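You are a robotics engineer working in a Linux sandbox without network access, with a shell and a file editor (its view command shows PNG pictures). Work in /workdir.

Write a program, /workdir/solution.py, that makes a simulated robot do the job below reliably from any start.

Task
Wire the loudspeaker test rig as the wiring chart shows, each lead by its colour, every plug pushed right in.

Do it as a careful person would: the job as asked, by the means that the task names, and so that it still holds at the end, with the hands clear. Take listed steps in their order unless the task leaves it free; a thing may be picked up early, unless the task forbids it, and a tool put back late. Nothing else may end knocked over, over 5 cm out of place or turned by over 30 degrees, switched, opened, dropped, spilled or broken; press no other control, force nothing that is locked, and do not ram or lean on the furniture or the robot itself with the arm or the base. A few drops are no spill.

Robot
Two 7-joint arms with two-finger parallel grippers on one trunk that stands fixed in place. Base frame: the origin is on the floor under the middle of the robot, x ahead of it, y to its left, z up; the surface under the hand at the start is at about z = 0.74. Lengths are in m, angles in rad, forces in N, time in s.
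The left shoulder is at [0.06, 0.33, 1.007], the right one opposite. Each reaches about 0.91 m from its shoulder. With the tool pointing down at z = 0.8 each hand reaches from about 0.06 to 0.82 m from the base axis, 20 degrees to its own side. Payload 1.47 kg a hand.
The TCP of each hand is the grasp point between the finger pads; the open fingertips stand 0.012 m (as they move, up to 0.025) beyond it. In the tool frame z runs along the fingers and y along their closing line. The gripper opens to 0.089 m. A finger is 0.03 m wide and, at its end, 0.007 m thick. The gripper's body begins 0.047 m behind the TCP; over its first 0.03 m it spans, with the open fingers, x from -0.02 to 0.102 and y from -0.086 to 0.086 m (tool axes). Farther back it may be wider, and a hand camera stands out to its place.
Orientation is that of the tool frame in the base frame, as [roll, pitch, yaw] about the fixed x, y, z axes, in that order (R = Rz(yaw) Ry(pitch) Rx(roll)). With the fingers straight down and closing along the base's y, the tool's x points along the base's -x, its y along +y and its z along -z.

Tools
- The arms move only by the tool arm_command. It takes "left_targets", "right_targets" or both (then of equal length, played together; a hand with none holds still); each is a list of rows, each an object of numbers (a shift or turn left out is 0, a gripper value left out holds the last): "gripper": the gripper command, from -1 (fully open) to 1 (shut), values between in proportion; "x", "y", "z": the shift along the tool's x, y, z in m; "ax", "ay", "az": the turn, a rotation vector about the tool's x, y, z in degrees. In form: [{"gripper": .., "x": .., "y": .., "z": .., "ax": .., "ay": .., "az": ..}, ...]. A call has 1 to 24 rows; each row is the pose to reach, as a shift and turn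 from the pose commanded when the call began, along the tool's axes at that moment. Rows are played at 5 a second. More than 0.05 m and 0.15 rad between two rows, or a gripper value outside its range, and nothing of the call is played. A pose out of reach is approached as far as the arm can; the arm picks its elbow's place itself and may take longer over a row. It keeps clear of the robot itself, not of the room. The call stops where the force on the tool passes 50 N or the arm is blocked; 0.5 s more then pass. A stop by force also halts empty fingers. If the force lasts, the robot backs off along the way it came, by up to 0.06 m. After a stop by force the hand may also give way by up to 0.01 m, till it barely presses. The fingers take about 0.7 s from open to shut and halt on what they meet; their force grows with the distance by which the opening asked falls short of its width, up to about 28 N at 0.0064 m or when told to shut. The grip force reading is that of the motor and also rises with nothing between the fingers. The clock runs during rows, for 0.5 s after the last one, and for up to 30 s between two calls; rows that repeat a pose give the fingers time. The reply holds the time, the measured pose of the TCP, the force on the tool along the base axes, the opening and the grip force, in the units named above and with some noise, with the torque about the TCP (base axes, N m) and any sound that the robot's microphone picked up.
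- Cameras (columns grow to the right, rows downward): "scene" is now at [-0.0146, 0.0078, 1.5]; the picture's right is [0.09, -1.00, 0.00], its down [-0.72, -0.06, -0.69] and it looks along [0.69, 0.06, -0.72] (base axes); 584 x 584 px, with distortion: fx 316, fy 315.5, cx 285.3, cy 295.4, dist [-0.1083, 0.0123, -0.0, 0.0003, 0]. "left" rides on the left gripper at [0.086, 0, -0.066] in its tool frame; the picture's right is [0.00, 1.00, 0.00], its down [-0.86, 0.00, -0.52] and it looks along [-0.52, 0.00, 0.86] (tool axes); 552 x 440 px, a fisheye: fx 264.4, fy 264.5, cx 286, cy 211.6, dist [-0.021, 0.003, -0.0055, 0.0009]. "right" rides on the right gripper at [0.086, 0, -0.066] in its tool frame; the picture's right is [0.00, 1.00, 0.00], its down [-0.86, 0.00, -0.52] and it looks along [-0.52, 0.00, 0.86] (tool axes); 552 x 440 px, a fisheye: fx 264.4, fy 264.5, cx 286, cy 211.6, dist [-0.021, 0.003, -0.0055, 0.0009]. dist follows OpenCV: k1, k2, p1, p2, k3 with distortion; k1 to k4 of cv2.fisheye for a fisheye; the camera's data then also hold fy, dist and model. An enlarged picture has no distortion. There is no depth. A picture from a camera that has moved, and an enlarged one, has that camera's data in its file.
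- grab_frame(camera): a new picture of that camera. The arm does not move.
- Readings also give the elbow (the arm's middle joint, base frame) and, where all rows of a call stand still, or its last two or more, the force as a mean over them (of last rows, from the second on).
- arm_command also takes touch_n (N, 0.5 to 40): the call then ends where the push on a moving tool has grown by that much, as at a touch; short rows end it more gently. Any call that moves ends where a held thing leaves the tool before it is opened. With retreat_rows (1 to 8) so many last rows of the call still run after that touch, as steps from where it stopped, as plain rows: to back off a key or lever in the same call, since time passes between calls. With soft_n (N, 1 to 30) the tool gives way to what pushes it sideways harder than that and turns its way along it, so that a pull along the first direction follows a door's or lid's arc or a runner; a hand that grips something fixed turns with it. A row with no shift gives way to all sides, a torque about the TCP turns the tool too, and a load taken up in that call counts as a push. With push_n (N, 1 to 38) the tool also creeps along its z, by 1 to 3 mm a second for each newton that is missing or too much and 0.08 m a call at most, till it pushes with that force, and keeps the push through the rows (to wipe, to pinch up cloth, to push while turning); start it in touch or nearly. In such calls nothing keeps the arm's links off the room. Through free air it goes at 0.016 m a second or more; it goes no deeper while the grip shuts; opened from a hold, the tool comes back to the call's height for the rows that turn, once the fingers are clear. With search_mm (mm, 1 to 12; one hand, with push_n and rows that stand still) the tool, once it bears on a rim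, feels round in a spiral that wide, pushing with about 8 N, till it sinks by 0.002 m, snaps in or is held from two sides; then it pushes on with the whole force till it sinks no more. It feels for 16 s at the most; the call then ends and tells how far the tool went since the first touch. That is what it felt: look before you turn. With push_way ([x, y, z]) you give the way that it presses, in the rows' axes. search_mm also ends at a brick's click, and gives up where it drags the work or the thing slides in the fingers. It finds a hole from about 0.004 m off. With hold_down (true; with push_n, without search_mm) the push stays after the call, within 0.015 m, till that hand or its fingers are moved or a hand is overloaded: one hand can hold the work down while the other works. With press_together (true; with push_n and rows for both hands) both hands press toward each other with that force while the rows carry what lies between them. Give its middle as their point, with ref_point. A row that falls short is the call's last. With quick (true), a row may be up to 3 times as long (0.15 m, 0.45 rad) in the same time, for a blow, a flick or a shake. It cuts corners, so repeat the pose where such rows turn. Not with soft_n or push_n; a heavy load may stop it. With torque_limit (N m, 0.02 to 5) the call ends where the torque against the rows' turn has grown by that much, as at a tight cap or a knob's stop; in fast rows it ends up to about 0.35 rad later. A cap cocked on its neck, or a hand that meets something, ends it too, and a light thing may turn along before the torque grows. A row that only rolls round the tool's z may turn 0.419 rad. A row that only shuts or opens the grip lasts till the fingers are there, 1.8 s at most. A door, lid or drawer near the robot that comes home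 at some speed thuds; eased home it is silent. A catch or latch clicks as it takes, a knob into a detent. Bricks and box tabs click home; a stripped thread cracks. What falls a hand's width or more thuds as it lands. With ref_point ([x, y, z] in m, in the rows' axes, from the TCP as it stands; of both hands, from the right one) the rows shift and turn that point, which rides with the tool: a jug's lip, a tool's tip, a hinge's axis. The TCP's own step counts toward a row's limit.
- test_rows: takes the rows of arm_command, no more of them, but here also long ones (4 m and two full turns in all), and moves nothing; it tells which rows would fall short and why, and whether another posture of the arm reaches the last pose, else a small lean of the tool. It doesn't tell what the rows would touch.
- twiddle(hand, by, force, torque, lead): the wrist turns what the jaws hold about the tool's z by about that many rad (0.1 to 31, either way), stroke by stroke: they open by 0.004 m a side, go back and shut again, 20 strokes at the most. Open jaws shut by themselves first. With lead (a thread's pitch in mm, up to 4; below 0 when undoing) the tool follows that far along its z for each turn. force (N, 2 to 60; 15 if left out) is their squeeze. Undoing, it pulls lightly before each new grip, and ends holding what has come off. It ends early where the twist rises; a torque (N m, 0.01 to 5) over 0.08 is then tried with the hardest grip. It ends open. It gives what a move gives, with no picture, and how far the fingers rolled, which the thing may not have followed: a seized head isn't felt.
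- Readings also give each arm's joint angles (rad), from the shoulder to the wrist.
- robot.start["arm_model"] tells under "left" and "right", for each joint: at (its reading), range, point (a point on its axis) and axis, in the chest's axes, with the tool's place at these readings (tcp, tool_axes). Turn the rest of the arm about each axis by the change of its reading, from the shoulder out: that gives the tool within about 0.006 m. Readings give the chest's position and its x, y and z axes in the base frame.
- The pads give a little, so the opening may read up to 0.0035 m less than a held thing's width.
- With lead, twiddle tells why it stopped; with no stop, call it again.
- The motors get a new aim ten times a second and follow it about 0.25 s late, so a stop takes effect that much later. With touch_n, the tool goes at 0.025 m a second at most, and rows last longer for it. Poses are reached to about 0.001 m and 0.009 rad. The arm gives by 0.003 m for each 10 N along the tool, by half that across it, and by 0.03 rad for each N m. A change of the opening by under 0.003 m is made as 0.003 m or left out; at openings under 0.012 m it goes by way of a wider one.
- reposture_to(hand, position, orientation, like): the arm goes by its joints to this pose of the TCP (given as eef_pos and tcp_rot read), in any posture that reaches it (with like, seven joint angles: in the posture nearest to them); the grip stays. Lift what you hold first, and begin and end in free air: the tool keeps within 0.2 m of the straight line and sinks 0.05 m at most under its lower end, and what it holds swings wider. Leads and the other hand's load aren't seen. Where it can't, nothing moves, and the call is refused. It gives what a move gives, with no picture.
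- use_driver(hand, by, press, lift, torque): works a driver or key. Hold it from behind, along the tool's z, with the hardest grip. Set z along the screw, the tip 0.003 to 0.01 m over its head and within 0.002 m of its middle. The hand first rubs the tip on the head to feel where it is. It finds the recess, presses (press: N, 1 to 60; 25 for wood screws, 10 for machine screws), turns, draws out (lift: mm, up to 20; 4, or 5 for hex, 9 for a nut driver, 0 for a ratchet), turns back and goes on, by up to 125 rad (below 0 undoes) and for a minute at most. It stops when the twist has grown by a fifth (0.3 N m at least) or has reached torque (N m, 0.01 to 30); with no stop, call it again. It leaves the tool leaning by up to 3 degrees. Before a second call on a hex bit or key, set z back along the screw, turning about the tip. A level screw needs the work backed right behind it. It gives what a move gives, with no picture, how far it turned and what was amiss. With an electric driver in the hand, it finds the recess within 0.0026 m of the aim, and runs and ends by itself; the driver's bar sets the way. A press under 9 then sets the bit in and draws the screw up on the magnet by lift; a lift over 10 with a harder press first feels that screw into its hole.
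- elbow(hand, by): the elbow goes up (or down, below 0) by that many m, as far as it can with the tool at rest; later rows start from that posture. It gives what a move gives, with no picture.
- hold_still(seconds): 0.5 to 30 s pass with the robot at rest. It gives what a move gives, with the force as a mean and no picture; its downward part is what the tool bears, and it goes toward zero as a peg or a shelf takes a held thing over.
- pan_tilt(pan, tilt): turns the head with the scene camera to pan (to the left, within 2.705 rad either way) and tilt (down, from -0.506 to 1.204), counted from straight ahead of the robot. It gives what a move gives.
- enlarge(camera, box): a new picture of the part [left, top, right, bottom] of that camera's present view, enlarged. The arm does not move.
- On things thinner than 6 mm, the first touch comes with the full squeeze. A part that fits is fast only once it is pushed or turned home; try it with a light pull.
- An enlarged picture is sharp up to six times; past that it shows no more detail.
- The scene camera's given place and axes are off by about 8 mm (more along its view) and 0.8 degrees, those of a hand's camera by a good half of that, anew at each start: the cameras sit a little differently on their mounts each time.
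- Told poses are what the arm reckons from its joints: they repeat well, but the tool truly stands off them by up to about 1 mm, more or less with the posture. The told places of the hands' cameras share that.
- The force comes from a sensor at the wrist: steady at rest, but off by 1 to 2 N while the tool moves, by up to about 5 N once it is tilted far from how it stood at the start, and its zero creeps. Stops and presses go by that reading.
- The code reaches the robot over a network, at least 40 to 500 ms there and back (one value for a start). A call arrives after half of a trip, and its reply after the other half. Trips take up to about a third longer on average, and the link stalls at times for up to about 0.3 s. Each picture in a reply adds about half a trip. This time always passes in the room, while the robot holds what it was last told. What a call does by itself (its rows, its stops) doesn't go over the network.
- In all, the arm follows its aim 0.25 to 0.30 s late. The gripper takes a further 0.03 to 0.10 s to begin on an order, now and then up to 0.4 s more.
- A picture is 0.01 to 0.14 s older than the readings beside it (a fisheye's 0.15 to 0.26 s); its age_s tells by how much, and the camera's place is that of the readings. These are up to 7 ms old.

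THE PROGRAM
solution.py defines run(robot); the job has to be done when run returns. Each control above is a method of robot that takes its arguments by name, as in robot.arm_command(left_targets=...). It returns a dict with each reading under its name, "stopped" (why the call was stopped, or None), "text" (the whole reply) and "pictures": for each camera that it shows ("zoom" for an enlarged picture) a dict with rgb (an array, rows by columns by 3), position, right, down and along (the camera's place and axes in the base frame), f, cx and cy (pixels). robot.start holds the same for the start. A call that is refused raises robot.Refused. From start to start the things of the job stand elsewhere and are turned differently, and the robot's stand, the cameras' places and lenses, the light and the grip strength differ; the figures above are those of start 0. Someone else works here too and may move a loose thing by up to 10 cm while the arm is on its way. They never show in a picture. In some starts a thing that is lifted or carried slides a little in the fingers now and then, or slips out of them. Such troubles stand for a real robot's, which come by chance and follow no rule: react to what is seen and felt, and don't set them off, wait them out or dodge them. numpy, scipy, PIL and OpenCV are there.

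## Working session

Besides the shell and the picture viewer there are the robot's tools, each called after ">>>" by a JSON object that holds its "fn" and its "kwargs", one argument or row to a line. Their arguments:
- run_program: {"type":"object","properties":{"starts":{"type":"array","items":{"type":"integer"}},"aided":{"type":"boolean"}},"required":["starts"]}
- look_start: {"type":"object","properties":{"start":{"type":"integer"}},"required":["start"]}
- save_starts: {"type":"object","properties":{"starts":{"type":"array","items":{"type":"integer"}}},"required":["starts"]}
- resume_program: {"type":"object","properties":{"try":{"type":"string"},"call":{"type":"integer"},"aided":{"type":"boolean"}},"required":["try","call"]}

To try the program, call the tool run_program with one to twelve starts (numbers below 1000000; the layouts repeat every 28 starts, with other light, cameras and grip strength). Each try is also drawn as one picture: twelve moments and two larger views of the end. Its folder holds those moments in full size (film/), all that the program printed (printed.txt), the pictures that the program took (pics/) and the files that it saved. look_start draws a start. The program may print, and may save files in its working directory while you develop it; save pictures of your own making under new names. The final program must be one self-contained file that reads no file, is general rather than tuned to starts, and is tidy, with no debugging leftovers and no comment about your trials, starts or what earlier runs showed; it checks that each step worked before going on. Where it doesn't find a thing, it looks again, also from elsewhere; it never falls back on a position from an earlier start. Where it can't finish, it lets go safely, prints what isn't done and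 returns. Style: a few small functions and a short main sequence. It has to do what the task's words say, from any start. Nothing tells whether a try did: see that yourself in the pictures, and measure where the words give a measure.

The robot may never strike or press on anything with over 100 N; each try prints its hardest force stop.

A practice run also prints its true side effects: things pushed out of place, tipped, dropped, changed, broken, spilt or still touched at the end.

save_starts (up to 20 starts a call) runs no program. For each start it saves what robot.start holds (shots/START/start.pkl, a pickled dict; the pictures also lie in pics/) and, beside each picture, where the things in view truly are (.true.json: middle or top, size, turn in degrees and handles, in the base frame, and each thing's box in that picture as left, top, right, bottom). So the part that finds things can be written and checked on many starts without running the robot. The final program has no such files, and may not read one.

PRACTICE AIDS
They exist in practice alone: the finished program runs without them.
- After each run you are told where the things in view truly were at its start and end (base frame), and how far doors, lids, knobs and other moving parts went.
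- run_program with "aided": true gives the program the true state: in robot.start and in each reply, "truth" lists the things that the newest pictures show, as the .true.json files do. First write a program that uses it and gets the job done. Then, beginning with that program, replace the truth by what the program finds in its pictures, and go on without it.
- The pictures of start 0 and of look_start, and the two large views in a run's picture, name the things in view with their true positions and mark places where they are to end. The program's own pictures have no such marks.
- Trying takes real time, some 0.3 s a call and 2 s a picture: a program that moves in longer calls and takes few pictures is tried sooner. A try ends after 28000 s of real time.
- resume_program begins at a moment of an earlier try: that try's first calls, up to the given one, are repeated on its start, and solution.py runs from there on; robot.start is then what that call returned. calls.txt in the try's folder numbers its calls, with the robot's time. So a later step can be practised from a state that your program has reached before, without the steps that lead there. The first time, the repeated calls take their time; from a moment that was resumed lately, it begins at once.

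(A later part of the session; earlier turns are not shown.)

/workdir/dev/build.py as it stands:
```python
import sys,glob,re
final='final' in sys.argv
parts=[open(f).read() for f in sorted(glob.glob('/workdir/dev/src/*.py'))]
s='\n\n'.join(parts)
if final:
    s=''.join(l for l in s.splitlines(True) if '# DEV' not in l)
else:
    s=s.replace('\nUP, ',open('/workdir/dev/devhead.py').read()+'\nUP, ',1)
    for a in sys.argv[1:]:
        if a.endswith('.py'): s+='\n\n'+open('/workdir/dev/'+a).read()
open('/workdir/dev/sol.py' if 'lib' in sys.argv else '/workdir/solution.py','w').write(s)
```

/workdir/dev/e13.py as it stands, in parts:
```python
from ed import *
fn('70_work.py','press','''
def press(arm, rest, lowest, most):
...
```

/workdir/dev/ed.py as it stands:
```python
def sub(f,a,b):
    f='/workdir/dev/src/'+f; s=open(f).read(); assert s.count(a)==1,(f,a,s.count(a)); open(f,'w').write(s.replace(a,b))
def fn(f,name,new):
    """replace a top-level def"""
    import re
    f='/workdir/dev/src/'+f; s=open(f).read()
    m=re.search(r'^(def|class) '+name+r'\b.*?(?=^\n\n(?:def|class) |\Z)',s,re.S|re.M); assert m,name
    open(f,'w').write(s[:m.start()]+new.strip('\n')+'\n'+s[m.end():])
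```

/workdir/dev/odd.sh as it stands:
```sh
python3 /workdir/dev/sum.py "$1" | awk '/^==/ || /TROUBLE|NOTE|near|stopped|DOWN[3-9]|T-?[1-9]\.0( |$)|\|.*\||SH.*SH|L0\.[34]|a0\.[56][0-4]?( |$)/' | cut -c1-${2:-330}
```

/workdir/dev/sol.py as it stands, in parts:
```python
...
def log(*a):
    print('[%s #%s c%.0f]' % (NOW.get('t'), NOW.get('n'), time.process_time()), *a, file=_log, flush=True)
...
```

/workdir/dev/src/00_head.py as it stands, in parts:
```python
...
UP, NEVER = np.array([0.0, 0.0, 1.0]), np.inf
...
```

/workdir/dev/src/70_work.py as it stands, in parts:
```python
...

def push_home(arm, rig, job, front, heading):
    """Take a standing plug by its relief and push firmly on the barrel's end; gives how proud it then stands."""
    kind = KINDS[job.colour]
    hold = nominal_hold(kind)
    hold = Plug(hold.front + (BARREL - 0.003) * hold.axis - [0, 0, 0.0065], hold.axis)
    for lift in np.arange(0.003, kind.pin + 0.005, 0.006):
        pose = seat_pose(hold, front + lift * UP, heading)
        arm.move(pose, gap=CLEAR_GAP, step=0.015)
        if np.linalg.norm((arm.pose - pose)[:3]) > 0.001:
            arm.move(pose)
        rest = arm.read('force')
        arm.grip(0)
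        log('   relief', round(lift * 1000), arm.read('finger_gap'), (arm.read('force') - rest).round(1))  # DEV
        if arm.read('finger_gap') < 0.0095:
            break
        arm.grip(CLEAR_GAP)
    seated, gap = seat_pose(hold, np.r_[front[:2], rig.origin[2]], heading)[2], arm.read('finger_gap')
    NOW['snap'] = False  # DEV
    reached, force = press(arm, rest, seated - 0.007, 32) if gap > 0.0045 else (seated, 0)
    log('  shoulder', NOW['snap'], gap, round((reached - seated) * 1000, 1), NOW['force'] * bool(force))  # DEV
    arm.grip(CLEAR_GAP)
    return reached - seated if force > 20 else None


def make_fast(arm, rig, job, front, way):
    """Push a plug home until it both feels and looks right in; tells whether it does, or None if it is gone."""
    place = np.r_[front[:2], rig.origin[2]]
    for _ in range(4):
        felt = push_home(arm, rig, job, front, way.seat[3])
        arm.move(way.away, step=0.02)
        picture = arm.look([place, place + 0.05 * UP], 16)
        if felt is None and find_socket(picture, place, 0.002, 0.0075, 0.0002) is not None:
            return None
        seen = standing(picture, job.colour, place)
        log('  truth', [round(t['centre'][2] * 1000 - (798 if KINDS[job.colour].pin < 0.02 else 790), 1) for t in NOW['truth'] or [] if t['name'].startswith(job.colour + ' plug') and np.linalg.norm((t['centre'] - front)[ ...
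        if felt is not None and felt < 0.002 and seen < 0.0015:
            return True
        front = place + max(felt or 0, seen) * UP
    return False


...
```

```bash
cd /workdir/dev; cat t11.py; grep -E "^\[\S+ #(21[89]|22[0-9]|23[0-9]|24[0-9]) " ../runs/022_start65/log.txt | grep -v "plan\|found" | cut -c1-110; python3 t11.py 4 0.8 022_start65:seat:350:480;  grep -E "^\[\S+ #(38[5-9]|39[0-3]) " ../runs/022_start77/log.txt | cut -c1-110; grep -E "^\[\S+ #(18[5-9]|19[0-2]) " ../runs/022_start78/log.txt | cut -c1-150
```

```text
from t4 import *
import sys
# usage: cols scale run:tag:t0:t1 ...
ims=[]
for a in sys.argv[3:]:
    r,tag,t0,t1=a.split(':')
    for f in files(f'{r}/d*_{tag}.pkl'):
        d=load(f)
        if not float(t0)<=d['t']<=float(t1): continue
        for p in d['pictures'][-1:] if tag!='survey' else d['pictures']:
            im=np.uint8(255*(p['rgb']/255)**0.75)
            if 'seen' in d: s=d['seen']; draw(p,d['colour'],Plug(d['tcp']+d['axes']@s['front'],d['axes']@s['axis']),im)
            if 'plug' in d: draw(p,d['colour'],Plug(**d['plug']),im)
            if 'height' in d: draw(p,d['colour'],Plug(d['socket']+d['height']*UP,-UP),im)
            cv2.putText(im,r[4:]+' '+f.split('/')[-1][5:-4]+' %.0f'%d['t'],(5,25),0,0.8,(255,255,0),2); ims.append(im)
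cam.save('../view/a.png',mont(ims,int(sys.argv[1]),float(sys.argv[2])))
[347.9 #218 c55]    move left 3 off [-0.3  0.6  0.2] q [-0.07  0.61  0.    2.02  1.18  1.53 -2.65] elbow [0.27
[349.0 #219 c55]    relief 3 0.0068 [ 0.3 -0.6  0.6]
[350.1 #220 c55]    press 10.8 [-2.1  1.6 12.7] None
[351.2 #221 c55]    press 10.7 [-3.   2.6 24. ] None
[352.4 #222 c55]    press 10.6 [-1.5  1.8 27.7] None
[353.5 #223 c55]    press 9.2 [-1.8  1.4 33.1] None
[353.5 #223 c55]    lead [ 2.9 -2.4 14.3]
[354.6 #224 c55]    eased [-0.4 -0.3  5.6]
[354.6 #224 c55]   shoulder False 0.0068 2.2 [-1.8  1.4 33.1]
[357.6 #226 c55]    move left 4 off [-0.5  0.3 -1.4] q [-0.14  0.65 -0.03  1.94  1.1   1.6  -2.65] elbow [0.28
[357.6 #227 c55]   standing yellow 0.2 0.77
[357.6 #227 c55]   truth [0.0]
[360.5 #228 c55]    move left 5 off [ 0.6 -0.7 -0.1] q [-0.08  0.61  0.02  2.01  1.17  1.52 -2.64] elbow [0.27
[362.4 #229 c55]    relief 3 0.0065 [ 1.4 -2.4  1. ]
[363.5 #230 c55]    press 12.2 [-2.4  1.7 13.8] None
[364.6 #231 c55]    press 12.1 [-2.2  1.2 22.3] None
[365.8 #232 c55]    press 11.9 [-1.3  0.7 28.7] None
[366.9 #233 c55]    press 10.3 [-2.1  0.9 32.8] None
[366.9 #233 c55]    lead [ 2.5 -0.7 13.6]
[368.0 #234 c55]    eased [ 1.2 -2.1  5.6]
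[368.0 #234 c55]   shoulder False 0.0065 3.3 [-2.1  0.9 32.8]
[371.3 #236 c55]    move left 4 off [ 0.1  0.  -2.1] q [-0.16  0.65 -0.01  1.93  1.09  1.6  -2.63] elbow [0.28
[371.3 #237 c55]   standing yellow 0.4 0.68
[371.3 #237 c55]   truth [0.0]
[373.3 #238 c55]    move left 5 off [0.  0.  0.1] q [-0.1   0.6   0.04  2.02  1.16  1.51 -2.64] elbow [0.27 0.
[374.4 #239 c55]    relief 3 0.0061 [ 0.6 -0.5  0.7]
[375.6 #240 c55]    press 13.3 [-2.   1.7 12.2] None
[376.7 #241 c55]    press 13.2 [-1.8  1.9 21. ] None
[377.8 #242 c55]    press 13.0 [-1.1  1.8 27.4] None
[378.9 #243 c55]    press 11.8 [-1.2  0.9 32.2] None
[378.9 #243 c55]    lead [ 2.3 -2.4 14.3]
[380.0 #244 c55]    eased [-0.5 -0.4  5.2]
[380.0 #244 c55]   shoulder False 0.0061 4.8 [-1.2  0.9 32.2]
[383.1 #246 c55]    move left 4 off [-0.5  0.7 -1.5] q [-0.18  0.65  0.    1.94  1.09  1.59 -2.64] elbow [0.28
[383.1 #247 c55]   standing yellow 0.2 0.7
[383.1 #247 c55]   truth [0.0]
[385.1 #248 c55]    move left 5 off [0.2 0.  0.2] q [-0.12  0.6   0.06  2.02  1.16  1.5  -2.63] elbow [0.27 0.
[386.3 #249 c55]    relief 3 0.0057 [ 0.7 -0.9  0.7]
[591.7 #385 c74]    press 11.6 [-2.6  1.3 20.8] None
[592.9 #386 c74]    press 11.5 [-0.6  0.  22.9] None
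[594.0 #387 c74]    press 11.4 [-0.6  0.3 25.7] None
[595.1 #388 c74]    press 10.1 [-1.2  0.9 27.6] None
[596.2 #389 c74]    press 8.6 [ 1.1 -0.6 28.4] None
[597.4 #390 c74]    press 6.4 [-1.4  0.2 29.6] None
[599.0 #391 c74]    ! arm_command {'stopped': 'stopped in row 2 (left hand): the arm was blocked; the commande
[599.0 #391 c74]    lead [0. 0. 0.]
[600.2 #392 c74]    eased [-3.2  0.1  1.6]
[600.2 #392 c74]   shoulder True 0.0064 -0.7 [-1.4  0.2 29.6]
[346.8 #185 c50]    sight -2 [-0.3 -0.1 -0.1] [ 0.2  0.2 -0.1]
[348.2 #186 c50]    sight 0 [-0.4 -0.2  0.2] [-0.7  0.4  1. ]
[349.6 #187 c50]    press 10.2 [-1.2  0.6  3.4] None
[351.1 #188 c50]    press 7.7 [-0.9  0.3  4.1] None
[352.9 #189 c50]    ! arm_command {'stopped': 'stopped in row 2 (left hand): the held thing left the tool; the commanded pose is now the ', 'stopped i
[352.9 #189 c50]    lead [0. 0. 0.]
[354.3 #190 c50]    eased [-0.9  2.  -0.1]
[354.3 #190 c50]   enter touch 0.8 depth 10.8 False [-0.9  0.3  4.1]
[357.5 #192 c50]    move left 4 off [ 0.3 -0.   0. ] q [ 0.22  0.86  0.06  1.55  1.8   1.02 -2.43] elbow [0.31 0.27 1.16] unforeseen 0.01 near 0.0
```

View /workdir/view/a.png

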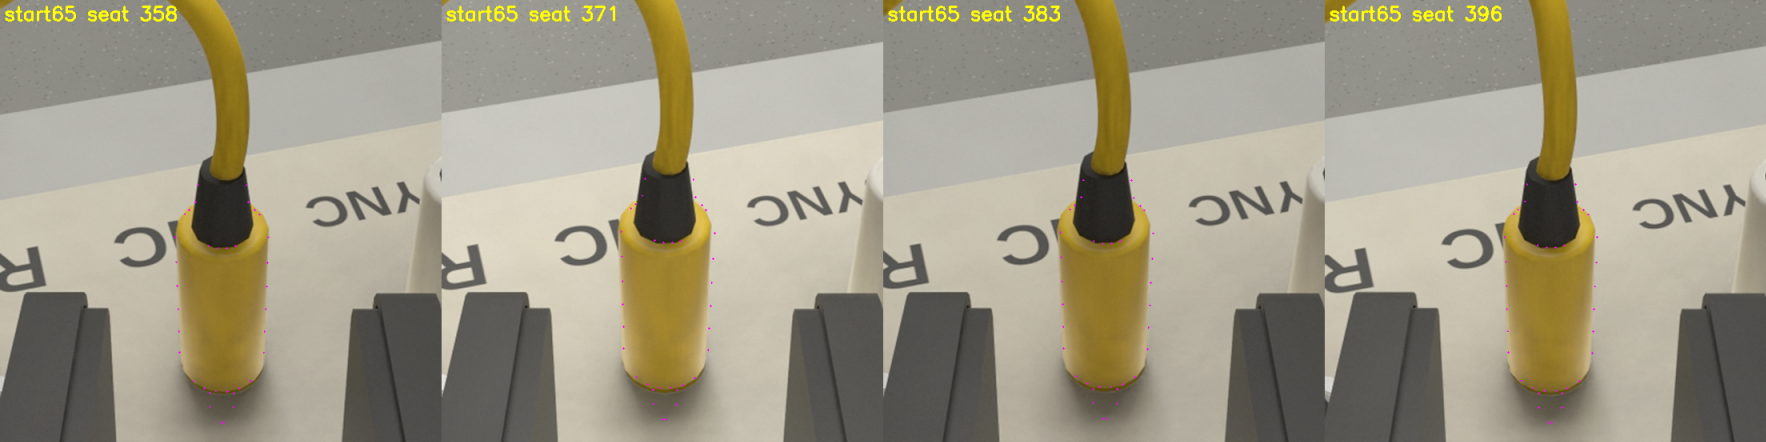

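```bash
cd /workdir/dev; cat > t24.py <<'EOF'
import re,glob,collections,numpy as np
for f in sorted(glob.glob('../runs/02[0-9]*/log.txt')+glob.glob('../runs/01[89]*/log.txt')):
    col=None; prev=0; S=collections.defaultdict(list)
    for l in open(f):
        m=re.search(r'>> (\w+)',l)
        if m: col='B' if m[1] in('red','blue') else 's'
        m=re.search(r'press \S+ \[(.*?)\] (\S+)',l)
        if m:
            z=float(m[1].split()[-1])
            if m[2]=='snap': S[col].append(prev)
            prev=z
    print(f.split('/')[-2][-7:],{k:max(v) for k,v in sorted(S.items())},end='; ')
EOF
python3 t24.py
```

```text
start11 {}; start12 {}; start13 {}; start20 {}; start23 {}; _start3 {}; _start4 {}; _start5 {}; _start8 {}; _start9 {}; start28 {}; start30 {}; start33 {}; start37 {}; start39 {}; start40 {}; start46 {}; start50 {}; start56 {'B': 16.5, 's': 18.6}; start58 {'B': 17.8, 's': 24.5}; start61 {'B': 17.6, 's': 23.4}; start68 {'B': 16.3, 's': 19.6}; start74 {'B': 15.5, 's': 17.0}; start78 {'B': 26.7, 's': 20.4}; start65 {'B': 18.5, 's': 16.3}; start76 {'B': 17.0, 's': 20.8}; start77 {'B': 18.5, 's': 23.7}; start78 {'B': 25.5, 's': 25.4}; start79 {'B': 15.1, 's': 24.5}; start84 {'B': 17.4, 's': 24.0}; 
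```

```bash
cd /workdir/dev; cat > e14.py <<'EOF'
from ed import *
sub('70_work.py',"def push_home(arm, rig, job, front, heading):","def push_home(arm, rig, job, front, heading, most):")
sub('70_work.py',"seated - 0.007, 32)","seated - 0.007, most)")
sub('70_work.py',"""    for _ in range(4):
        felt = push_home(arm, rig, job, front, way.seat[3])""","""    for most in 32, 34, 38, 38:
        felt = push_home(arm, rig, job, front, way.seat[3], most)""")
sub('70_work.py',"front = place + max(felt or 0, seen) * UP","front = place + (max(seen, 0) - 0.002) * UP")
EOF
python3 e14.py; cat > t25.py <<'EOF'
import re,glob,numpy as np
n=0
for f in sorted(glob.glob('../runs/0*/log.txt')):
    out=[]
    for l in open(f):
        m=re.search(r'#(\d+).*(located|aim) (\S+).*moved \[(.*?)\]',l)
        if m:
            v=np.array(m[4].split(),float); n+=1
            if np.linalg.norm(v)>(12 if m[2]=='located' else 4.5): out.append((m[1],m[2][0],m[3],v.round().astype(int).tolist()))
    if out: print(f.split('/')[-2],out)
print(n)
EOF
python3 t25.py | cut -c1-250
```

```text
011_start5 [('134', 'a', '0.58', [8, 0, 7]), ('136', 'a', '0.51', [3, 0, -5]), ('146', 'a', '0.48', [5, 0, -1]), ('269', 'a', '0.63', [4, 0, -3])]
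017_start10 [('172', 'a', '0.79', [-5, 0, 0])]
017_start15 [('165', 'a', '0.79', [-5, 1, 0])]
017_start5 [('73', 'a', '0.74', [-4, 0, 0])]
018_start9 [('82', 'a', '0.64', [-6, 0, 2]), ('566', 'l', '0.23', [1, 13, -3]), ('588', 'l', '0.23', [0, 13, -4]), ('607', 'l', '0.23', [-1, 12, -5]), ('627', 'l', '0.22', [1, 13, -3])]
019_start28 [('374', 'a', '0.54', [-5, 0, -2])]
019_start46 [('235', 'a', '0.7', [-6, 0, 2]), ('393', 'a', '0.62', [-7, 0, 1])]
916
```

```bash
cd /workdir/dev; python3 build.py lib; python3 build.py; cp -r src old/v22; python3 -c "import sol"
```

```text
(no output)
```

>>> {"fn": "run_program", "kwargs": {
  "starts": [85,90,91,92,95,97,98,99,100,103,110,111],
  "aided": true
}}

```text
start 85: the program ran to its end; ended at 836 s after 589 calls; force stops 0; side effects: none; picture: runs/023_start85/film.png
truly, at the start (base frame, m): green lead middle [0.476, 0.083, 0.743]; green plug middle [0.284, 0.085, 0.746], turned -93.0 degrees; green plug middle [0.67, 0.083, 0.746], turned 92.0 degrees; white lead middle [0.551, 0.112, 0.743]; white plug middle [0.358, 0.115, 0.746], turned -94.0 degrees; white plug middle [0.744, 0.11, 0.746], turned 91.0 degrees; red lead middle [0.547, 0.145, 0.743]; red plug middle [0.346, 0.145, 0.747], turned -93.0 degrees; red plug middle [0.748, 0.146, 0.747], turned 92.0 degrees; yellow lead middle [0.523, 0.175, 0.743]; yellow plug middle [0.33, 0.175, 0.746], turned 102.0 degrees; yellow plug middle [0.716, 0.175, 0.746], turned 96.0 degrees; blue lead middle [0.554, 0.213, 0.743]; blue plug middle [0.353, 0.217, 0.747], turned -94.0 degrees; blue plug middle [0.755, 0.21, 0.747], turned 92.0 degrees; purple lead middle [0.456, 0.231, 0.743]
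truly, at the end (base frame, m): green lead middle [0.421, -0.061, 0.882]; green plug middle [0.33, -0.033, 0.798], turned 178.0 degrees; green plug middle [0.528, -0.033, 0.798], turned 92.0 degrees; white lead middle [0.355, -0.07, 0.884]; white plug middle [0.296, -0.033, 0.798], turned -121.0 degrees; white plug middle [0.395, -0.033, 0.798], turned 151.0 degrees; red lead middle [0.701, -0.064, 0.891]; red plug middle [0.63, -0.033, 0.79], turned -74.0 degrees; red plug middle [0.763, -0.033, 0.79], turned 74.0 degrees; yellow lead middle [0.559, -0.053, 0.863]; yellow plug middle [0.429, -0.033, 0.798], turned -168.0 degrees; yellow plug middle [0.695, -0.033, 0.798], turned 104.0 degrees; blue lead middle [0.649, -0.061, 0.89]; blue plug middle [0.596, -0.033, 0.79], turned -124.0 degrees; blue plug middle [0.729, -0.033, 0.79], turned 107.0 degrees; purple lead middle [0.527, -0.05, 0.897]
All plugs are in.

start 90: the program ran to its end; ended at 862 s after 611 calls; force stops 0; side effects: none; picture: runs/023_start90/film.png
truly, at the start (base frame, m): green lead middle [0.582, 0.116, 0.743]; green plug middle [0.389, 0.117, 0.746], turned -93.0 degrees; green plug middle [0.775, 0.116, 0.746], turned 92.0 degrees; white lead middle [0.539, 0.151, 0.743]; white plug middle [0.346, 0.149, 0.746], turned -92.0 degrees; white plug middle [0.732, 0.154, 0.746], turned 93.0 degrees; red lead middle [0.521, 0.19, 0.743]; red plug middle [0.32, 0.188, 0.747], turned -92.0 degrees; red plug middle [0.722, 0.193, 0.747], turned 93.0 degrees; yellow lead middle [0.542, 0.224, 0.743]; yellow plug middle [0.349, 0.224, 0.746], turned 102.0 degrees; yellow plug middle [0.735, 0.225, 0.746], turned 96.0 degrees; blue lead middle [0.584, 0.271, 0.743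]; blue plug middle [0.383, 0.263, 0.747], turned -92.0 degrees; blue plug middle [0.784, 0.282, 0.747], turned 95.0 degrees; purple lead middle [0.478, 0.291, 0.743]
truly, at the end (base frame, m): green lead middle [0.424, -0.029, 0.859]; green plug middle [0.33, 0.017, 0.798], turned -108.0 degrees; green plug middle [0.528, 0.017, 0.798], turned 63.0 degrees; white lead middle [0.355, -0.018, 0.888]; white plug middle [0.296, 0.017, 0.798], turned -104.0 degrees; white plug middle [0.395, 0.017, 0.798], turned 122.0 degrees; red lead middle [0.685, 0.002, 0.821]; red plug middle [0.63, 0.017, 0.79], turned -92.0 degrees; red plug middle [0.763, 0.017, 0.79], turned 34.0 degrees; yellow lead middle [0.565, -0.004, 0.863]; yellow plug middle [0.429, 0.017, 0.798], turned -101.0 degrees; yellow plug middle [0.695, 0.017, 0.798], turned 132.0 degrees; blue lead middle [0.676, -0.012, 0.889]; blue plug middle [0.596, 0.017, 0.79], turned -89.0 degrees; blue plug middle [0.729, 0.017, 0.79], turned 120.0 degrees; purple lead middle [0.533, -0.034, 0.86]
All plugs are in.

start 91: the program ran to its end; ended at 778 s after 582 calls; force stops 0; side effects: none; picture: runs/023_start91/film.png
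truly, at the start (base frame, m): green lead middle [0.596, 0.076, 0.743]; green plug middle [0.404, 0.066, 0.746], turned -95.0 degrees; green plug middle [0.787, 0.098, 0.746], turned 94.0 degrees; white lead middle [0.492, 0.086, 0.743]; white plug middle [0.301, 0.064, 0.746], turned -84.0 degrees; white plug middle [0.684, 0.107, 0.746], turned 97.0 degrees; red lead middle [0.547, 0.145, 0.743]; red plug middle [0.346, 0.145, 0.747], turned -93.0 degrees; red plug middle [0.748, 0.146, 0.747], turned 92.0 degrees; yellow lead middle [0.523, 0.175, 0.743]; yellow plug middle [0.33, 0.175, 0.746], turned 102.0 degrees; yellow plug middle [0.716, 0.175, 0.746], turned 96.0 degrees; blue lead middle [0.547, 0.205, 0.743]; blue plug middle [0.346, 0.205, 0.747], turned -94.0 degrees; blue plug middle [0.748, 0.205, 0.747], turned 93.0 degrees; purple lead middle [0.523, 0.235, 0.743]
truly, at the end (base frame, m): green lead middle [0.429, -0.038, 0.829]; green plug middle [0.33, -0.033, 0.798], turned -122.0 degrees; green plug middle [0.528, -0.033, 0.798], turned 91.0 degrees; white lead middle [0.35, -0.078, 0.878]; white plug middle [0.296, -0.033, 0.798], turned -123.0 degrees; white plug middle [0.395, -0.033, 0.798], turned 106.0 degrees; red lead middle [0.7, -0.067, 0.888]; red plug middle [0.63, -0.033, 0.79], turned -88.0 degrees; red plug middle [0.763, -0.033, 0.79], turned 39.0 degrees; yellow lead middle [0.559, -0.052, 0.864]; yellow plug middle [0.429, -0.033, 0.798], turned 176.0 degrees; yellow plug middle [0.695, -0.033, 0.798], turned 118.0 degrees; blue lead middle [0.673, -0.062, 0.89]; blue plug middle [0.596, -0.033, 0.79], turned -91.0 degrees; blue plug middle [0.729, -0.033, 0.79], turned 114.0 degrees; purple lead middle [0.528, -0.045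, 0.897]
All plugs are in.

start 92: the program ran to its end; ended at 817 s after 601 calls; force stops 0; side effects: none; picture: runs/023_start92/film.png
truly, at the start (base frame, m): green lead middle [0.473, 0.072, 0.743]; green plug middle [0.28, 0.062, 0.746], turned -90.0 degrees; green plug middle [0.665, 0.083, 0.746], turned 95.0 degrees; white lead middle [0.523, 0.114, 0.743]; white plug middle [0.33, 0.114, 0.746], turned 90.0 degrees; white plug middle [0.716, 0.115, 0.746], turned -91.0 degrees; red lead middle [0.538, 0.148, 0.743]; red plug middle [0.337, 0.15, 0.747], turned -92.0 degrees; red plug middle [0.739, 0.146, 0.747], turned 91.0 degrees; yellow lead middle [0.461, 0.186, 0.744]; yellow plug middle [0.268, 0.192, 0.746], turned 89.0 degrees; yellow plug middle [0.653, 0.173, 0.746], turned -94.0 degrees; blue lead middle [0.553, 0.185, 0.743]; blue plug middle [0.367, 0.12, 0.751], turned -114.0 degrees; blue plug middle [0.751, 0.19, 0.747], turned 89.0 degrees; purple lead middle [0.455, 0.224, 0.743]
truly, at the end (base frame, m): green lead middle [0.434, -0.072, 0.87]; green plug middle [0.33, -0.033, 0.798], turned -122.0 degrees; green plug middle [0.528, -0.033, 0.798], turned 154.0 degrees; white lead middle [0.355, -0.076, 0.879]; white plug middle [0.296, -0.033, 0.798], turned -121.0 degrees; white plug middle [0.395, -0.033, 0.798], turned 133.0 degrees; red lead middle [0.66, -0.039, 0.828]; red plug middle [0.63, -0.033, 0.79], turned -90.0 degrees; red plug middle [0.763, -0.033, 0.79], turned -96.0 degrees; yellow lead middle [0.564, -0.048, 0.869]; yellow plug middle [0.429, -0.033, 0.798], turned -96.0 degrees; yellow plug middle [0.695, -0.033, 0.798], turned 140.0 degrees; blue lead middle [0.64, -0.067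, 0.881]; blue plug middle [0.596, -0.033, 0.79], turned -163.0 degrees; blue plug middle [0.729, -0.033, 0.79], turned 111.0 degrees; purple lead middle [0.534, -0.053, 0.892]
All plugs are in.

start 95: the program ran to its end; ended at 850 s after 623 calls; force stops 0; side effects: none; picture: runs/023_start95/film.png
truly, at the start (base frame, m): green lead middle [0.613, 0.219, 0.743]; green plug middle [0.42, 0.226, 0.746], turned -94.0 degrees; green plug middle [0.806, 0.215, 0.746], turned 90.0 degrees; white lead middle [0.534, 0.244, 0.743]; white plug middle [0.341, 0.229, 0.746], turned -88.0 degrees; white plug middle [0.726, 0.262, 0.746], turned 97.0 degrees; red lead middle [0.597, 0.295, 0.743]; red plug middle [0.396, 0.295, 0.747], turned -93.0 degrees; red plug middle [0.798, 0.296, 0.747], turned 92.0 degrees; yellow lead middle [0.573, 0.325, 0.743]; yellow plug middle [0.38, 0.325, 0.746], turned 102.0 degrees; yellow plug middle [0.766, 0.325, 0.746], turned 96.0 degrees; blue lead middle [0.628, 0.355, 0.743]; blue plug middle [0.427, 0.355, 0.747], turned -93.0 degrees; blue plug middle [0.829, 0.357, 0.747], turned 93.0 degrees; purple lead middle [0.573, 0.385, 0.743]
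truly, at the end (base frame, m): green lead middle [0.484, 0.08, 0.875]; green plug middle [0.38, 0.117, 0.798], turned -108.0 degrees; green plug middle [0.578, 0.117, 0.798], turned 135.0 degrees; white lead middle [0.398, 0.066, 0.868]; white plug middle [0.346, 0.117, 0.798], turned -126.0 degrees; white plug middle [0.445, 0.117, 0.798], turned 78.0 degrees; red lead middle [0.755, 0.106, 0.826]; red plug middle [0.68, 0.117, 0.79], turned -77.0 degrees; red plug middle [0.813, 0.117, 0.79], turned 75.0 degrees; yellow lead middle [0.613, 0.103, 0.847]; yellow plug middle [0.479, 0.117, 0.798], turned -101.0 degrees; yellow plug middle [0.745, 0.117, 0.798], turned 70.0 degrees; blue lead middle [0.723, 0.086, 0.891]; blue plug middle [0.646, 0.117, 0.79], turned -92.0 degrees; blue plug middle [0.779, 0.117, 0.794], turned 116.0 degrees; purple lead middle [0.607, 0.117, 0.842]
Not done: no plug is right in at socket 11.

start 97: the program ran to its end; ended at 953 s after 576 calls; force stops 0; side effects: none; picture: runs/023_start97/film.png
truly, at the start (base frame, m): green lead middle [0.535, 0.124, 0.743]; green plug middle [0.342, 0.135, 0.746], turned -96.0 degrees; green plug middle [0.727, 0.115, 0.746], turned 89.0 degrees; white lead middle [0.523, 0.164, 0.743]; white plug middle [0.33, 0.165, 0.746], turned -93.0 degrees; white plug middle [0.716, 0.165, 0.746], turned 92.0 degrees; red lead middle [0.547, 0.195, 0.743]; red plug middle [0.346, 0.195, 0.747], turned -93.0 degrees; red plug middle [0.748, 0.195, 0.747], turned 92.0 degrees; yellow lead middle [0.523, 0.225, 0.743]; yellow plug middle [0.33, 0.225, 0.746], turned 103.0 degrees; yellow plug middle [0.716, 0.225, 0.746], turned 97.0 degrees; blue lead middle [0.625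, 0.29, 0.744]; blue plug middle [0.429, 0.248, 0.747], turned -83.0 degrees; blue plug middle [0.822, 0.323, 0.747], turned 91.0 degrees; purple lead middle [0.523, 0.284, 0.743]
truly, at the end (base frame, m): green lead middle [0.422, -0.028, 0.855]; green plug middle [0.33, 0.017, 0.798], turned -122.0 degrees; green plug middle [0.528, 0.017, 0.798], turned 49.0 degrees; white lead middle [0.357, -0.017, 0.888]; white plug middle [0.296, 0.017, 0.798], turned -104.0 degrees; white plug middle [0.395, 0.017, 0.798], turned 123.0 degrees; red lead middle [0.701, -0.016, 0.888]; red plug middle [0.63, 0.017, 0.79], turned -69.0 degrees; red plug middle [0.763, 0.017, 0.79], turned 84.0 degrees; yellow lead middle [0.564, -0.001, 0.861]; yellow plug middle [0.429, 0.017, 0.798], turned -102.0 degrees; yellow plug middle [0.695, 0.017, 0.798], turned 110.0 degrees; blue lead middle [0.678, -0.005, 0.891]; blue plug middle [0.596, 0.017, 0.79], turned -99.0 degrees; blue plug middle [0.729, 0.017, 0.79], turned 149.0 degrees; purple lead middle [0.542, -0.016, 0.877]
All plugs are in.

start 98: the program ran to its end; ended at 953 s after 625 calls; force stops 0; side effects: none; picture: runs/023_start98/film.png
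truly, at the start (base frame, m): green lead middle [0.478, 0.114, 0.743]; green plug middle [0.285, 0.113, 0.746], turned -92.0 degrees; green plug middle [0.671, 0.116, 0.746], turned 92.0 degrees; white lead middle [0.49, 0.15, 0.743]; white plug middle [0.297, 0.15, 0.746], turned -92.0 degrees; white plug middle [0.683, 0.152, 0.746], turned 92.0 degrees; red lead middle [0.564, 0.182, 0.743]; red plug middle [0.363, 0.188, 0.747], turned -95.0 degrees; red plug middle [0.764, 0.177, 0.747], turned 91.0 degrees; yellow lead middle [0.523, 0.225, 0.743]; yellow plug middle [0.33, 0.225, 0.746], turned 102.0 degrees; yellow plug middle [0.716, 0.225, 0.746], turned 95.0 degrees; blue lead middle [0.547, 0.255, 0.743]; blue plug middle [0.346, 0.255, 0.747], turned -94.0 degrees; blue plug middle [0.748, 0.255, 0.747], turned 93.0 degrees; purple lead middle [0.523, 0.285, 0.743]
truly, at the end (base frame, m): green lead middle [0.42, -0.013, 0.879]; green plug middle [0.33, 0.017, 0.798], turned -179.0 degrees; green plug middle [0.528, 0.017, 0.798], turned 106.0 degrees; white lead middle [0.356, -0.018, 0.888]; white plug middle [0.296, 0.017, 0.798], turned -95.0 degrees; white plug middle [0.395, 0.017, 0.798], turned 123.0 degrees; red lead middle [0.689, 0.0, 0.823]; red plug middle [0.63, 0.017, 0.79], turned -91.0 degrees; red plug middle [0.763, 0.017, 0.79], turned 5.0 degrees; yellow lead middle [0.564, -0.002, 0.864]; yellow plug middle [0.429, 0.017, 0.798], turned -103.0 degrees; yellow plug middle [0.695, 0.017, 0.798], turned 155.0 degrees; blue lead middle [0.677, -0.015, 0.887]; blue plug middle [0.596, 0.017, 0.79], turned -90.0 degrees; blue plug middle [0.729, 0.017, 0.79], turned 114.0 degrees; purple lead middle [0.552, 0.013, 0.847]
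All plugs are in.

start 99: the program ran to its end; ended at 826 s after 556 calls; force stops 0; side effects: none; picture: runs/023_start99/film.png
truly, at the start (base frame, m): green lead middle [0.595, 0.253, 0.743]; green plug middle [0.402, 0.243, 0.746], turned -85.0 degrees; green plug middle [0.787, 0.261, 0.746], turned 95.0 degrees; white lead middle [0.506, 0.233, 0.743]; white plug middle [0.314, 0.217, 0.746], turned 97.0 degrees; white plug middle [0.691, 0.277, 0.746], turned -58.0 degrees; red lead middle [0.56, 0.286, 0.743]; red plug middle [0.359, 0.279, 0.747], turned -93.0 degrees; red plug middle [0.761, 0.293, 0.747], turned 95.0 degrees; yellow lead middle [0.523, 0.325, 0.743]; yellow plug middle [0.33, 0.325, 0.746], turned 102.0 degrees; yellow plug middle [0.716, 0.325, 0.746], turned 96.0 degrees; blue lead middle [0.547, 0.355, 0.743]; blue plug middle [0.346, 0.355, 0.747], turned -94.0 degrees; blue plug middle [0.748, 0.355, 0.747], turned 93.0 degrees; purple lead middle [0.523, 0.385, 0.743]
truly, at the end (base frame, m): green lead middle [0.434, 0.076, 0.87]; green plug middle [0.33, 0.117, 0.798], turned -120.0 degrees; green plug middle [0.528, 0.117, 0.798], turned 148.0 degrees; white lead middle [0.345, 0.063, 0.864]; white plug middle [0.296, 0.117, 0.798], turned -112.0 degrees; white plug middle [0.395, 0.117, 0.798], turned 60.0 degrees; red lead middle [0.703, 0.071, 0.873]; red plug middle [0.63, 0.117, 0.79], turned -88.0 degrees; red plug middle [0.763, 0.117, 0.79], turned 77.0 degrees; yellow lead middle [0.565, 0.099, 0.863]; yellow plug middle [0.429, 0.117, 0.798], turned -104.0 degrees; yellow plug middle [0.695, 0.117, 0.798], turned 133.0 degrees; blue lead middle [0.691, 0.093, 0.881]; blue plug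 middle [0.596, 0.117, 0.79], turned -88.0 degrees; blue plug middle [0.729, 0.117, 0.79], turned 111.0 degrees; purple lead middle [0.557, 0.117, 0.843]
All plugs are in.

start 100: the program ran to its end; ended at 859 s after 630 calls; force stops 0; side effects: none; picture: runs/023_start100/film.png
truly, at the start (base frame, m): green lead middle [0.548, 0.122, 0.743]; green plug middle [0.355, 0.128, 0.746], turned -94.0 degrees; green plug middle [0.741, 0.117, 0.746], turned 90.0 degrees; white lead middle [0.529, 0.16, 0.743]; white plug middle [0.336, 0.16, 0.746], turned -93.0 degrees; white plug middle [0.722, 0.161, 0.746], turned 92.0 degrees; red lead middle [0.547, 0.195, 0.743]; red plug middle [0.346, 0.195, 0.747], turned -93.0 degrees; red plug middle [0.748, 0.196, 0.747], turned 92.0 degrees; yellow lead middle [0.523, 0.225, 0.743]; yellow plug middle [0.33, 0.225, 0.746], turned 102.0 degrees; yellow plug middle [0.716, 0.225, 0.746], turned 96.0 degrees; blue lead middle [0.547, 0.255, 0.743]; blue plug middle [0.346, 0.255, 0.747], turned -94.0 degrees; blue plug middle [0.748, 0.255, 0.747], turned 93.0 degrees; purple lead middle [0.523, 0.285, 0.743]
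truly, at the end (base frame, m): green lead middle [0.408, 0.007, 0.822]; green plug middle [0.33, 0.017, 0.798], turned -122.0 degrees; green plug middle [0.528, 0.017, 0.798], turned 47.0 degrees; white lead middle [0.349, -0.036, 0.863]; white plug middle [0.296, 0.017, 0.798], turned -120.0 degrees; white plug middle [0.395, 0.017, 0.798], turned 58.0 degrees; red lead middle [0.697, -0.021, 0.884]; red plug middle [0.63, 0.017, 0.79], turned -91.0 degrees; red plug middle [0.763, 0.017, 0.79], turned 66.0 degrees; yellow lead middle [0.564, 0.0, 0.858]; yellow plug middle [0.429, 0.017, 0.798], turned -104.0 degrees; yellow plug middle [0.695, 0.017, 0.798], turned 111.0 degrees; blue lead middle [0.673, -0.008, 0.892]; blue plug middle [0.596, 0.017, 0.79], turned -89.0 degrees; blue plug middle [0.729, 0.017, 0.79], turned 116.0 degrees; purple lead middle [0.525, -0.011, 0.892]
All plugs are in.

start 103: the program ran to its end; ended at 848 s after 572 calls; force stops 0; side effects: none; picture: runs/023_start103/film.png
truly, at the start (base frame, m): green lead middle [0.532, 0.166, 0.743]; green plug middle [0.339, 0.165, 0.746], turned -92.0 degrees; green plug middle [0.725, 0.169, 0.746], turned 93.0 degrees; white lead middle [0.562, 0.211, 0.743]; white plug middle [0.369, 0.211, 0.746], turned -92.0 degrees; white plug middle [0.755, 0.213, 0.746], turned 92.0 degrees; red lead middle [0.597, 0.245, 0.743]; red plug middle [0.396, 0.245, 0.747], turned -93.0 degrees; red plug middle [0.798, 0.246, 0.747], turned 92.0 degrees; yellow lead middle [0.573, 0.275, 0.743]; yellow plug middle [0.38, 0.275, 0.746], turned 102.0 degrees; yellow plug middle [0.766, 0.275, 0.746], turned 96.0 degrees; blue lead middle [0.597, 0.305, 0.743]; blue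 plug middle [0.396, 0.305, 0.747], turned -94.0 degrees; blue plug middle [0.798, 0.306, 0.747], turned 93.0 degrees; purple lead middle [0.573, 0.335, 0.743]
truly, at the end (base frame, m): green lead middle [0.481, 0.028, 0.874]; green plug middle [0.38, 0.067, 0.798], turned -107.0 degrees; green plug middle [0.578, 0.067, 0.798], turned 129.0 degrees; white lead middle [0.406, 0.033, 0.888]; white plug middle [0.346, 0.067, 0.798], turned -102.0 degrees; white plug middle [0.445, 0.067, 0.798], turned 120.0 degrees; red lead middle [0.738, 0.052, 0.845]; red plug middle [0.68, 0.067, 0.79], turned -75.0 degrees; red plug middle [0.813, 0.067, 0.79], turned 23.0 degrees; yellow lead middle [0.612, 0.059, 0.826]; yellow plug middle [0.479, 0.067, 0.798], turned -99.0 degrees; yellow plug middle [0.745, 0.067, 0.798], turned 70.0 degrees; blue lead middle [0.74, 0.025, 0.863]; blue plug middle [0.646, 0.067, 0.79], turned -93.0 degrees; blue plug middle [0.779, 0.067, 0.79], turned 114.0 degrees; purple lead middle [0.601, 0.064, 0.84]
All plugs are in.

start 110: the program ran to its end; ended at 876 s after 586 calls; force stops 0; side effects: none; picture: runs/023_start110/film.png
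truly, at the start (base frame, m): green lead middle [0.587, 0.12, 0.743]; green plug middle [0.395, 0.111, 0.746], turned -90.0 degrees; green plug middle [0.78, 0.131, 0.746], turned 95.0 degrees; white lead middle [0.493, 0.139, 0.743]; white plug middle [0.301, 0.128, 0.746], turned -89.0 degrees; white plug middle [0.686, 0.151, 0.746], turned 96.0 degrees; red lead middle [0.547, 0.195, 0.743]; red plug middle [0.346, 0.195, 0.747], turned -93.0 degrees; red plug middle [0.748, 0.196, 0.747], turned 92.0 degrees; yellow lead middle [0.523, 0.225, 0.743]; yellow plug middle [0.33, 0.225, 0.746], turned 102.0 degrees; yellow plug middle [0.716, 0.225, 0.746], turned 96.0 degrees; blue lead middle [0.547, 0.258, 0.743]; blue plug middle [0.346, 0.255, 0.747], turned -92.0 degrees; blue plug middle [0.748, 0.262, 0.747], turned 94.0 degrees; purple lead middle [0.489, 0.29, 0.743]
truly, at the end (base frame, m): green lead middle [0.43, -0.028, 0.863]; green plug middle [0.33, 0.017, 0.798], turned -122.0 degrees; green plug middle [0.528, 0.017, 0.798], turned 119.0 degrees; white lead middle [0.354, -0.02, 0.886]; white plug middle [0.296, 0.017, 0.798], turned -108.0 degrees; white plug middle [0.395, 0.017, 0.798], turned 122.0 degrees; red lead middle [0.698, -0.018, 0.886]; red plug middle [0.63, 0.017, 0.79], turned -76.0 degrees; red plug middle [0.763, 0.017, 0.79], turned 77.0 degrees; yellow lead middle [0.564, -0.002, 0.862]; yellow plug middle [0.429, 0.017, 0.798], turned -101.0 degrees; yellow plug middle [0.695, 0.017, 0.798], turned 111.0 degrees; blue lead middle [0.674, -0.008, 0.892]; blue plug middle [0.596, 0.017, 0.79], turned -92.0 degrees; blue plug middle [0.729, 0.017, 0.79], turned 115.0 degrees; purple lead middle [0.532, -0.02, 0.879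]
All plugs are in.

start 111: the program ran to its end; ended at 799 s after 576 calls; force stops 0; side effects: none; picture: runs/023_start111/film.png
truly, at the start (base frame, m): green lead middle [0.616, 0.171, 0.743]; green plug middle [0.423, 0.177, 0.746], turned -94.0 degrees; green plug middle [0.809, 0.166, 0.746], turned 90.0 degrees; white lead middle [0.579, 0.208, 0.743]; white plug middle [0.386, 0.206, 0.746], turned -92.0 degrees; white plug middle [0.772, 0.211, 0.746], turned 93.0 degrees; red lead middle [0.547, 0.239, 0.743]; red plug middle [0.346, 0.239, 0.747], turned -93.0 degrees; red plug middle [0.748, 0.241, 0.747], turned 93.0 degrees; yellow lead middle [0.573, 0.275, 0.743]; yellow plug middle [0.38, 0.275, 0.746], turned 102.0 degrees; yellow plug middle [0.766, 0.275, 0.746], turned 96.0 degrees; blue lead middle [0.593, 0.316, 0.743]; blue plug middle [0.392, 0.31, 0.747], turned -91.0 degrees; blue plug middle [0.794, 0.322, 0.747], turned 94.0 degrees; purple lead middle [0.516, 0.338, 0.743]
truly, at the end (base frame, m): green lead middle [0.484, 0.026, 0.871]; green plug middle [0.38, 0.067, 0.798], turned -103.0 degrees; green plug middle [0.578, 0.067, 0.798], turned 147.0 degrees; white lead middle [0.405, 0.03, 0.886]; white plug middle [0.346, 0.067, 0.798], turned -112.0 degrees; white plug middle [0.445, 0.067, 0.798], turned 127.0 degrees; red lead middle [0.71, 0.06, 0.829]; red plug middle [0.68, 0.067, 0.79], turned -77.0 degrees; red plug middle [0.813, 0.067, 0.79], turned -102.0 degrees; yellow lead middle [0.615, 0.048, 0.864]; yellow plug middle [0.479, 0.067, 0.798], turned -103.0 degrees; yellow plug middle [0.745, 0.067, 0.798], turned 131.0 degrees; blue lead middle [0.752, 0.058, 0.86]; blue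 plug middle [0.646, 0.067, 0.79], turned -92.0 degrees; blue plug middle [0.779, 0.067, 0.79], turned 117.0 degrees; purple lead middle [0.596, 0.052, 0.836]
All plugs are in.
```

```bash
cd /workdir/dev; sed -i 's/a0\\.\[56\]\[0-4\]?( |\$)/a0\\.5/' odd.sh; sh odd.sh '023*' 420
```

```text
== 023_start100
#28 green [457 99] s5>[55 111] L0.56 h0 d-3 H-30 DOWN7.8 DOWN7.8 DOWN7.9 #44 NOTE something lay in the way beside the green plug 0.0188 #45 TROUBLE something lay in the way beside the green plug pull clear left 0.012 [-15. 0. 0.] [-0.2
#336 blue [45 237] s7>[437 226] L0.65 h-180 d-1 H0 | a0.81 l13.3 r0.77 e0.4/25.0T SHF6.0/32.9 S-0.2/0.76 T0.0 SHF-1.1/35.8 S-1.4/0.5 T0.0
#532 purple [21 267] s4>[345 209] L0.65 h180 d0 H-15 | a0.76 l13.2 r0.72 e-0.8/7.0F SHT3.7/32.2 S0.4/0.72 T SHF-1.0/37.3 S-0.2/0.69 T
== 023_start103
#516 red [388 188] s11 tow [0 0 100] L0.67 h73 d1 H15 | a0.77 l12.9 r0.83 e1.4/28.4T #560 {'stopped': 'stopped in row 2 (left hand): the arm was blocked; the commanded pose is now the me SHF-1.5/29.8 S-1.0/0.51 T0.0 #566 END [0, 1, 2, 3, 4, 5, 6, 7, 8, 9, 10, 11]
== 023_start110
== 023_start111
== 023_start85
#391 blue [465 243] s10>[227 166] L0.64 h-1 d0 H15 | a0.8 l11.6 r0.82 e3.9/29.2T SHF-0.6/34.3 #437(near 0.9 dq 0.01) S0.8/0.48 T0.0
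== 023_start90
#237 yellow [316 204] s9 tow [0 0 100] L0.66 h69 d1 H15 DOWN2.8 DOWN2.4 DOWN2.3 #253 NOTE something lay in the way beside the yellow plug 0.0185 #254 TROUBLE something lay in the way beside the yellow plug pull clear left 0.012 [15. 15. 0.] [-0.2
== 023_start91
 #3(near 2.0 dq 0.0)
#335 red [348 224] s11 tow [0 0 100] L0.69 h110 d-1 H15 | a0.79 l11.8 r0.88 e4.5/19.0F #378 {'stopped': 'stopped in row 2 (left hand): the arm was blocked; the commanded pose is now the me SHT-0.7/29.9 S-0.2/0.75 T0.0
== 023_start92
 #2(near 1.1 dq 0.0)
#27 green [-27 92] s1 tow [-78 64 0]>[282 119] L0.68 h-177 d0 H-30 | a0.78 l11.9 r0.97 e4.1/10.5F SHT-0.5/35. S1.6/0.73 T0.0 SHF-0.6/37.8 S0.6/0.7 T0.0
#214 blue [461 221] s10>[195 116] L0.63 h-3 d2 #219(near 0.9 dq 0.01) H15 #225(near 1.0 dq 0.08) | a0.78 l12.2 r0.82 e1.1/27.3F SHT-1.1/35.1 #260(near 1.8 dq 0.0) S0.0/0.5 T0.0
#452 red [385 195] s11 tow [0 0 100] L0.65 h52 d1 H15 | a0.78 l12.9 r0.92 e4.6/19.7F #496 {'stopped': 'stopped in row 2 (left hand): the arm was blocked; the commanded pose is now the me SHT-1.0/31.2 S-1.2/0.47 T0.0
== 023_start95
#437 blue [404 215] s10 roll003 tow [0 0 50] L0.69 h101 d-1 H15 | a0.78 l12.3 r0.3 e-3.6/16.5F SHF1.4/34.2 S4.4/0.68 T4.0 SHF1.0/35.4 S4.2/0.68 T4.0 #510 {'stopped': 'stopped in row 2 (left hand): the arm was blocked; the commanded pose is now the me SHF0.2/36.5 S4.0/0.68 T4.0 SHF0.9/39.6 S4.6/0.8 T4.0 #531 TROUBLE the blue plug is not right in its socket
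== 023_start97
== 023_start98
#71 green [-14 122] s1 tow [0 0 100] L0.63 h151 d17 H-30 DOWN2.8 DOWN2.8 DOWN2.7 #87 NOTE something lay in the way beside the green plug 0.0184 #88 TROUBLE something lay in the way beside the green plug DOWN6.9 DOWN5.3 DOWN1.8 pull clear left 0.0121 [-15. 60. 0.] [-0
== 023_start99
```

```bash
cd /workdir/dev; python3 sum.py 023_start95 | cut -c1-70 | tail -8; grep -E "^\[\S+ #(43[0-9]|44[0-9]|45[0-9]) " ../runs/023_start95/log.txt | grep -E ">>|aim|sight|enter" | cut -c1-150;  python3 t11.py 4 0.9 023_start95:aim:560:690 023_start95:seat:640:700 023_start95:end:0:2000
```

```text
#196 yellow [21 207] s3 tow [-80 40 80]>[309 211] L0.74 h-180 d-1 H-15
#237 yellow [281 211] s9 tow [0 0 100] L0.65 h60 d0 H15 DOWN1.3 | a0.7
#284 red [41 180] s8 tow [39 132 140]>[388 193] L0.68 h174 d0 H15 | a0
#335 red [390 197] s11 tow [0 0 100] L0.69 h80 d-2 H15 | a0.78 l12.2 r
#388 blue [75 237] s7 tow [-40 0 0]>[429 231] L0.67 h-180 d0 H0 | a0.8
#437 blue [404 215] s10 roll003 tow [0 0 50] L0.69 h101 d-1 H15 | a0.7
#535 purple [21 267] s4>[343 211] L0.67 h-180 d-1 H-15 | a0.77 l12.2 r
#577 purple [340 218] s6 tow [0 0 100] L0.59 h74 d1 H0 | a0.8 l12.4 r0
[618.7 #437 c91] >> blue [404. 215.] socket 10  roll0.03 tow [ 0.  0. 50.] trail 
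[638.2 #448 c92]   aim 0.78 [-16.3  -1.   24.5] lean 12.3 moved [ 1.8 -1.  -0.6] ring 0.3 None 0.0139
[641.3 #450 c92]    sight -4 [ 0.5 -0.5  2. ] [0.4 0.5 2.6]
```

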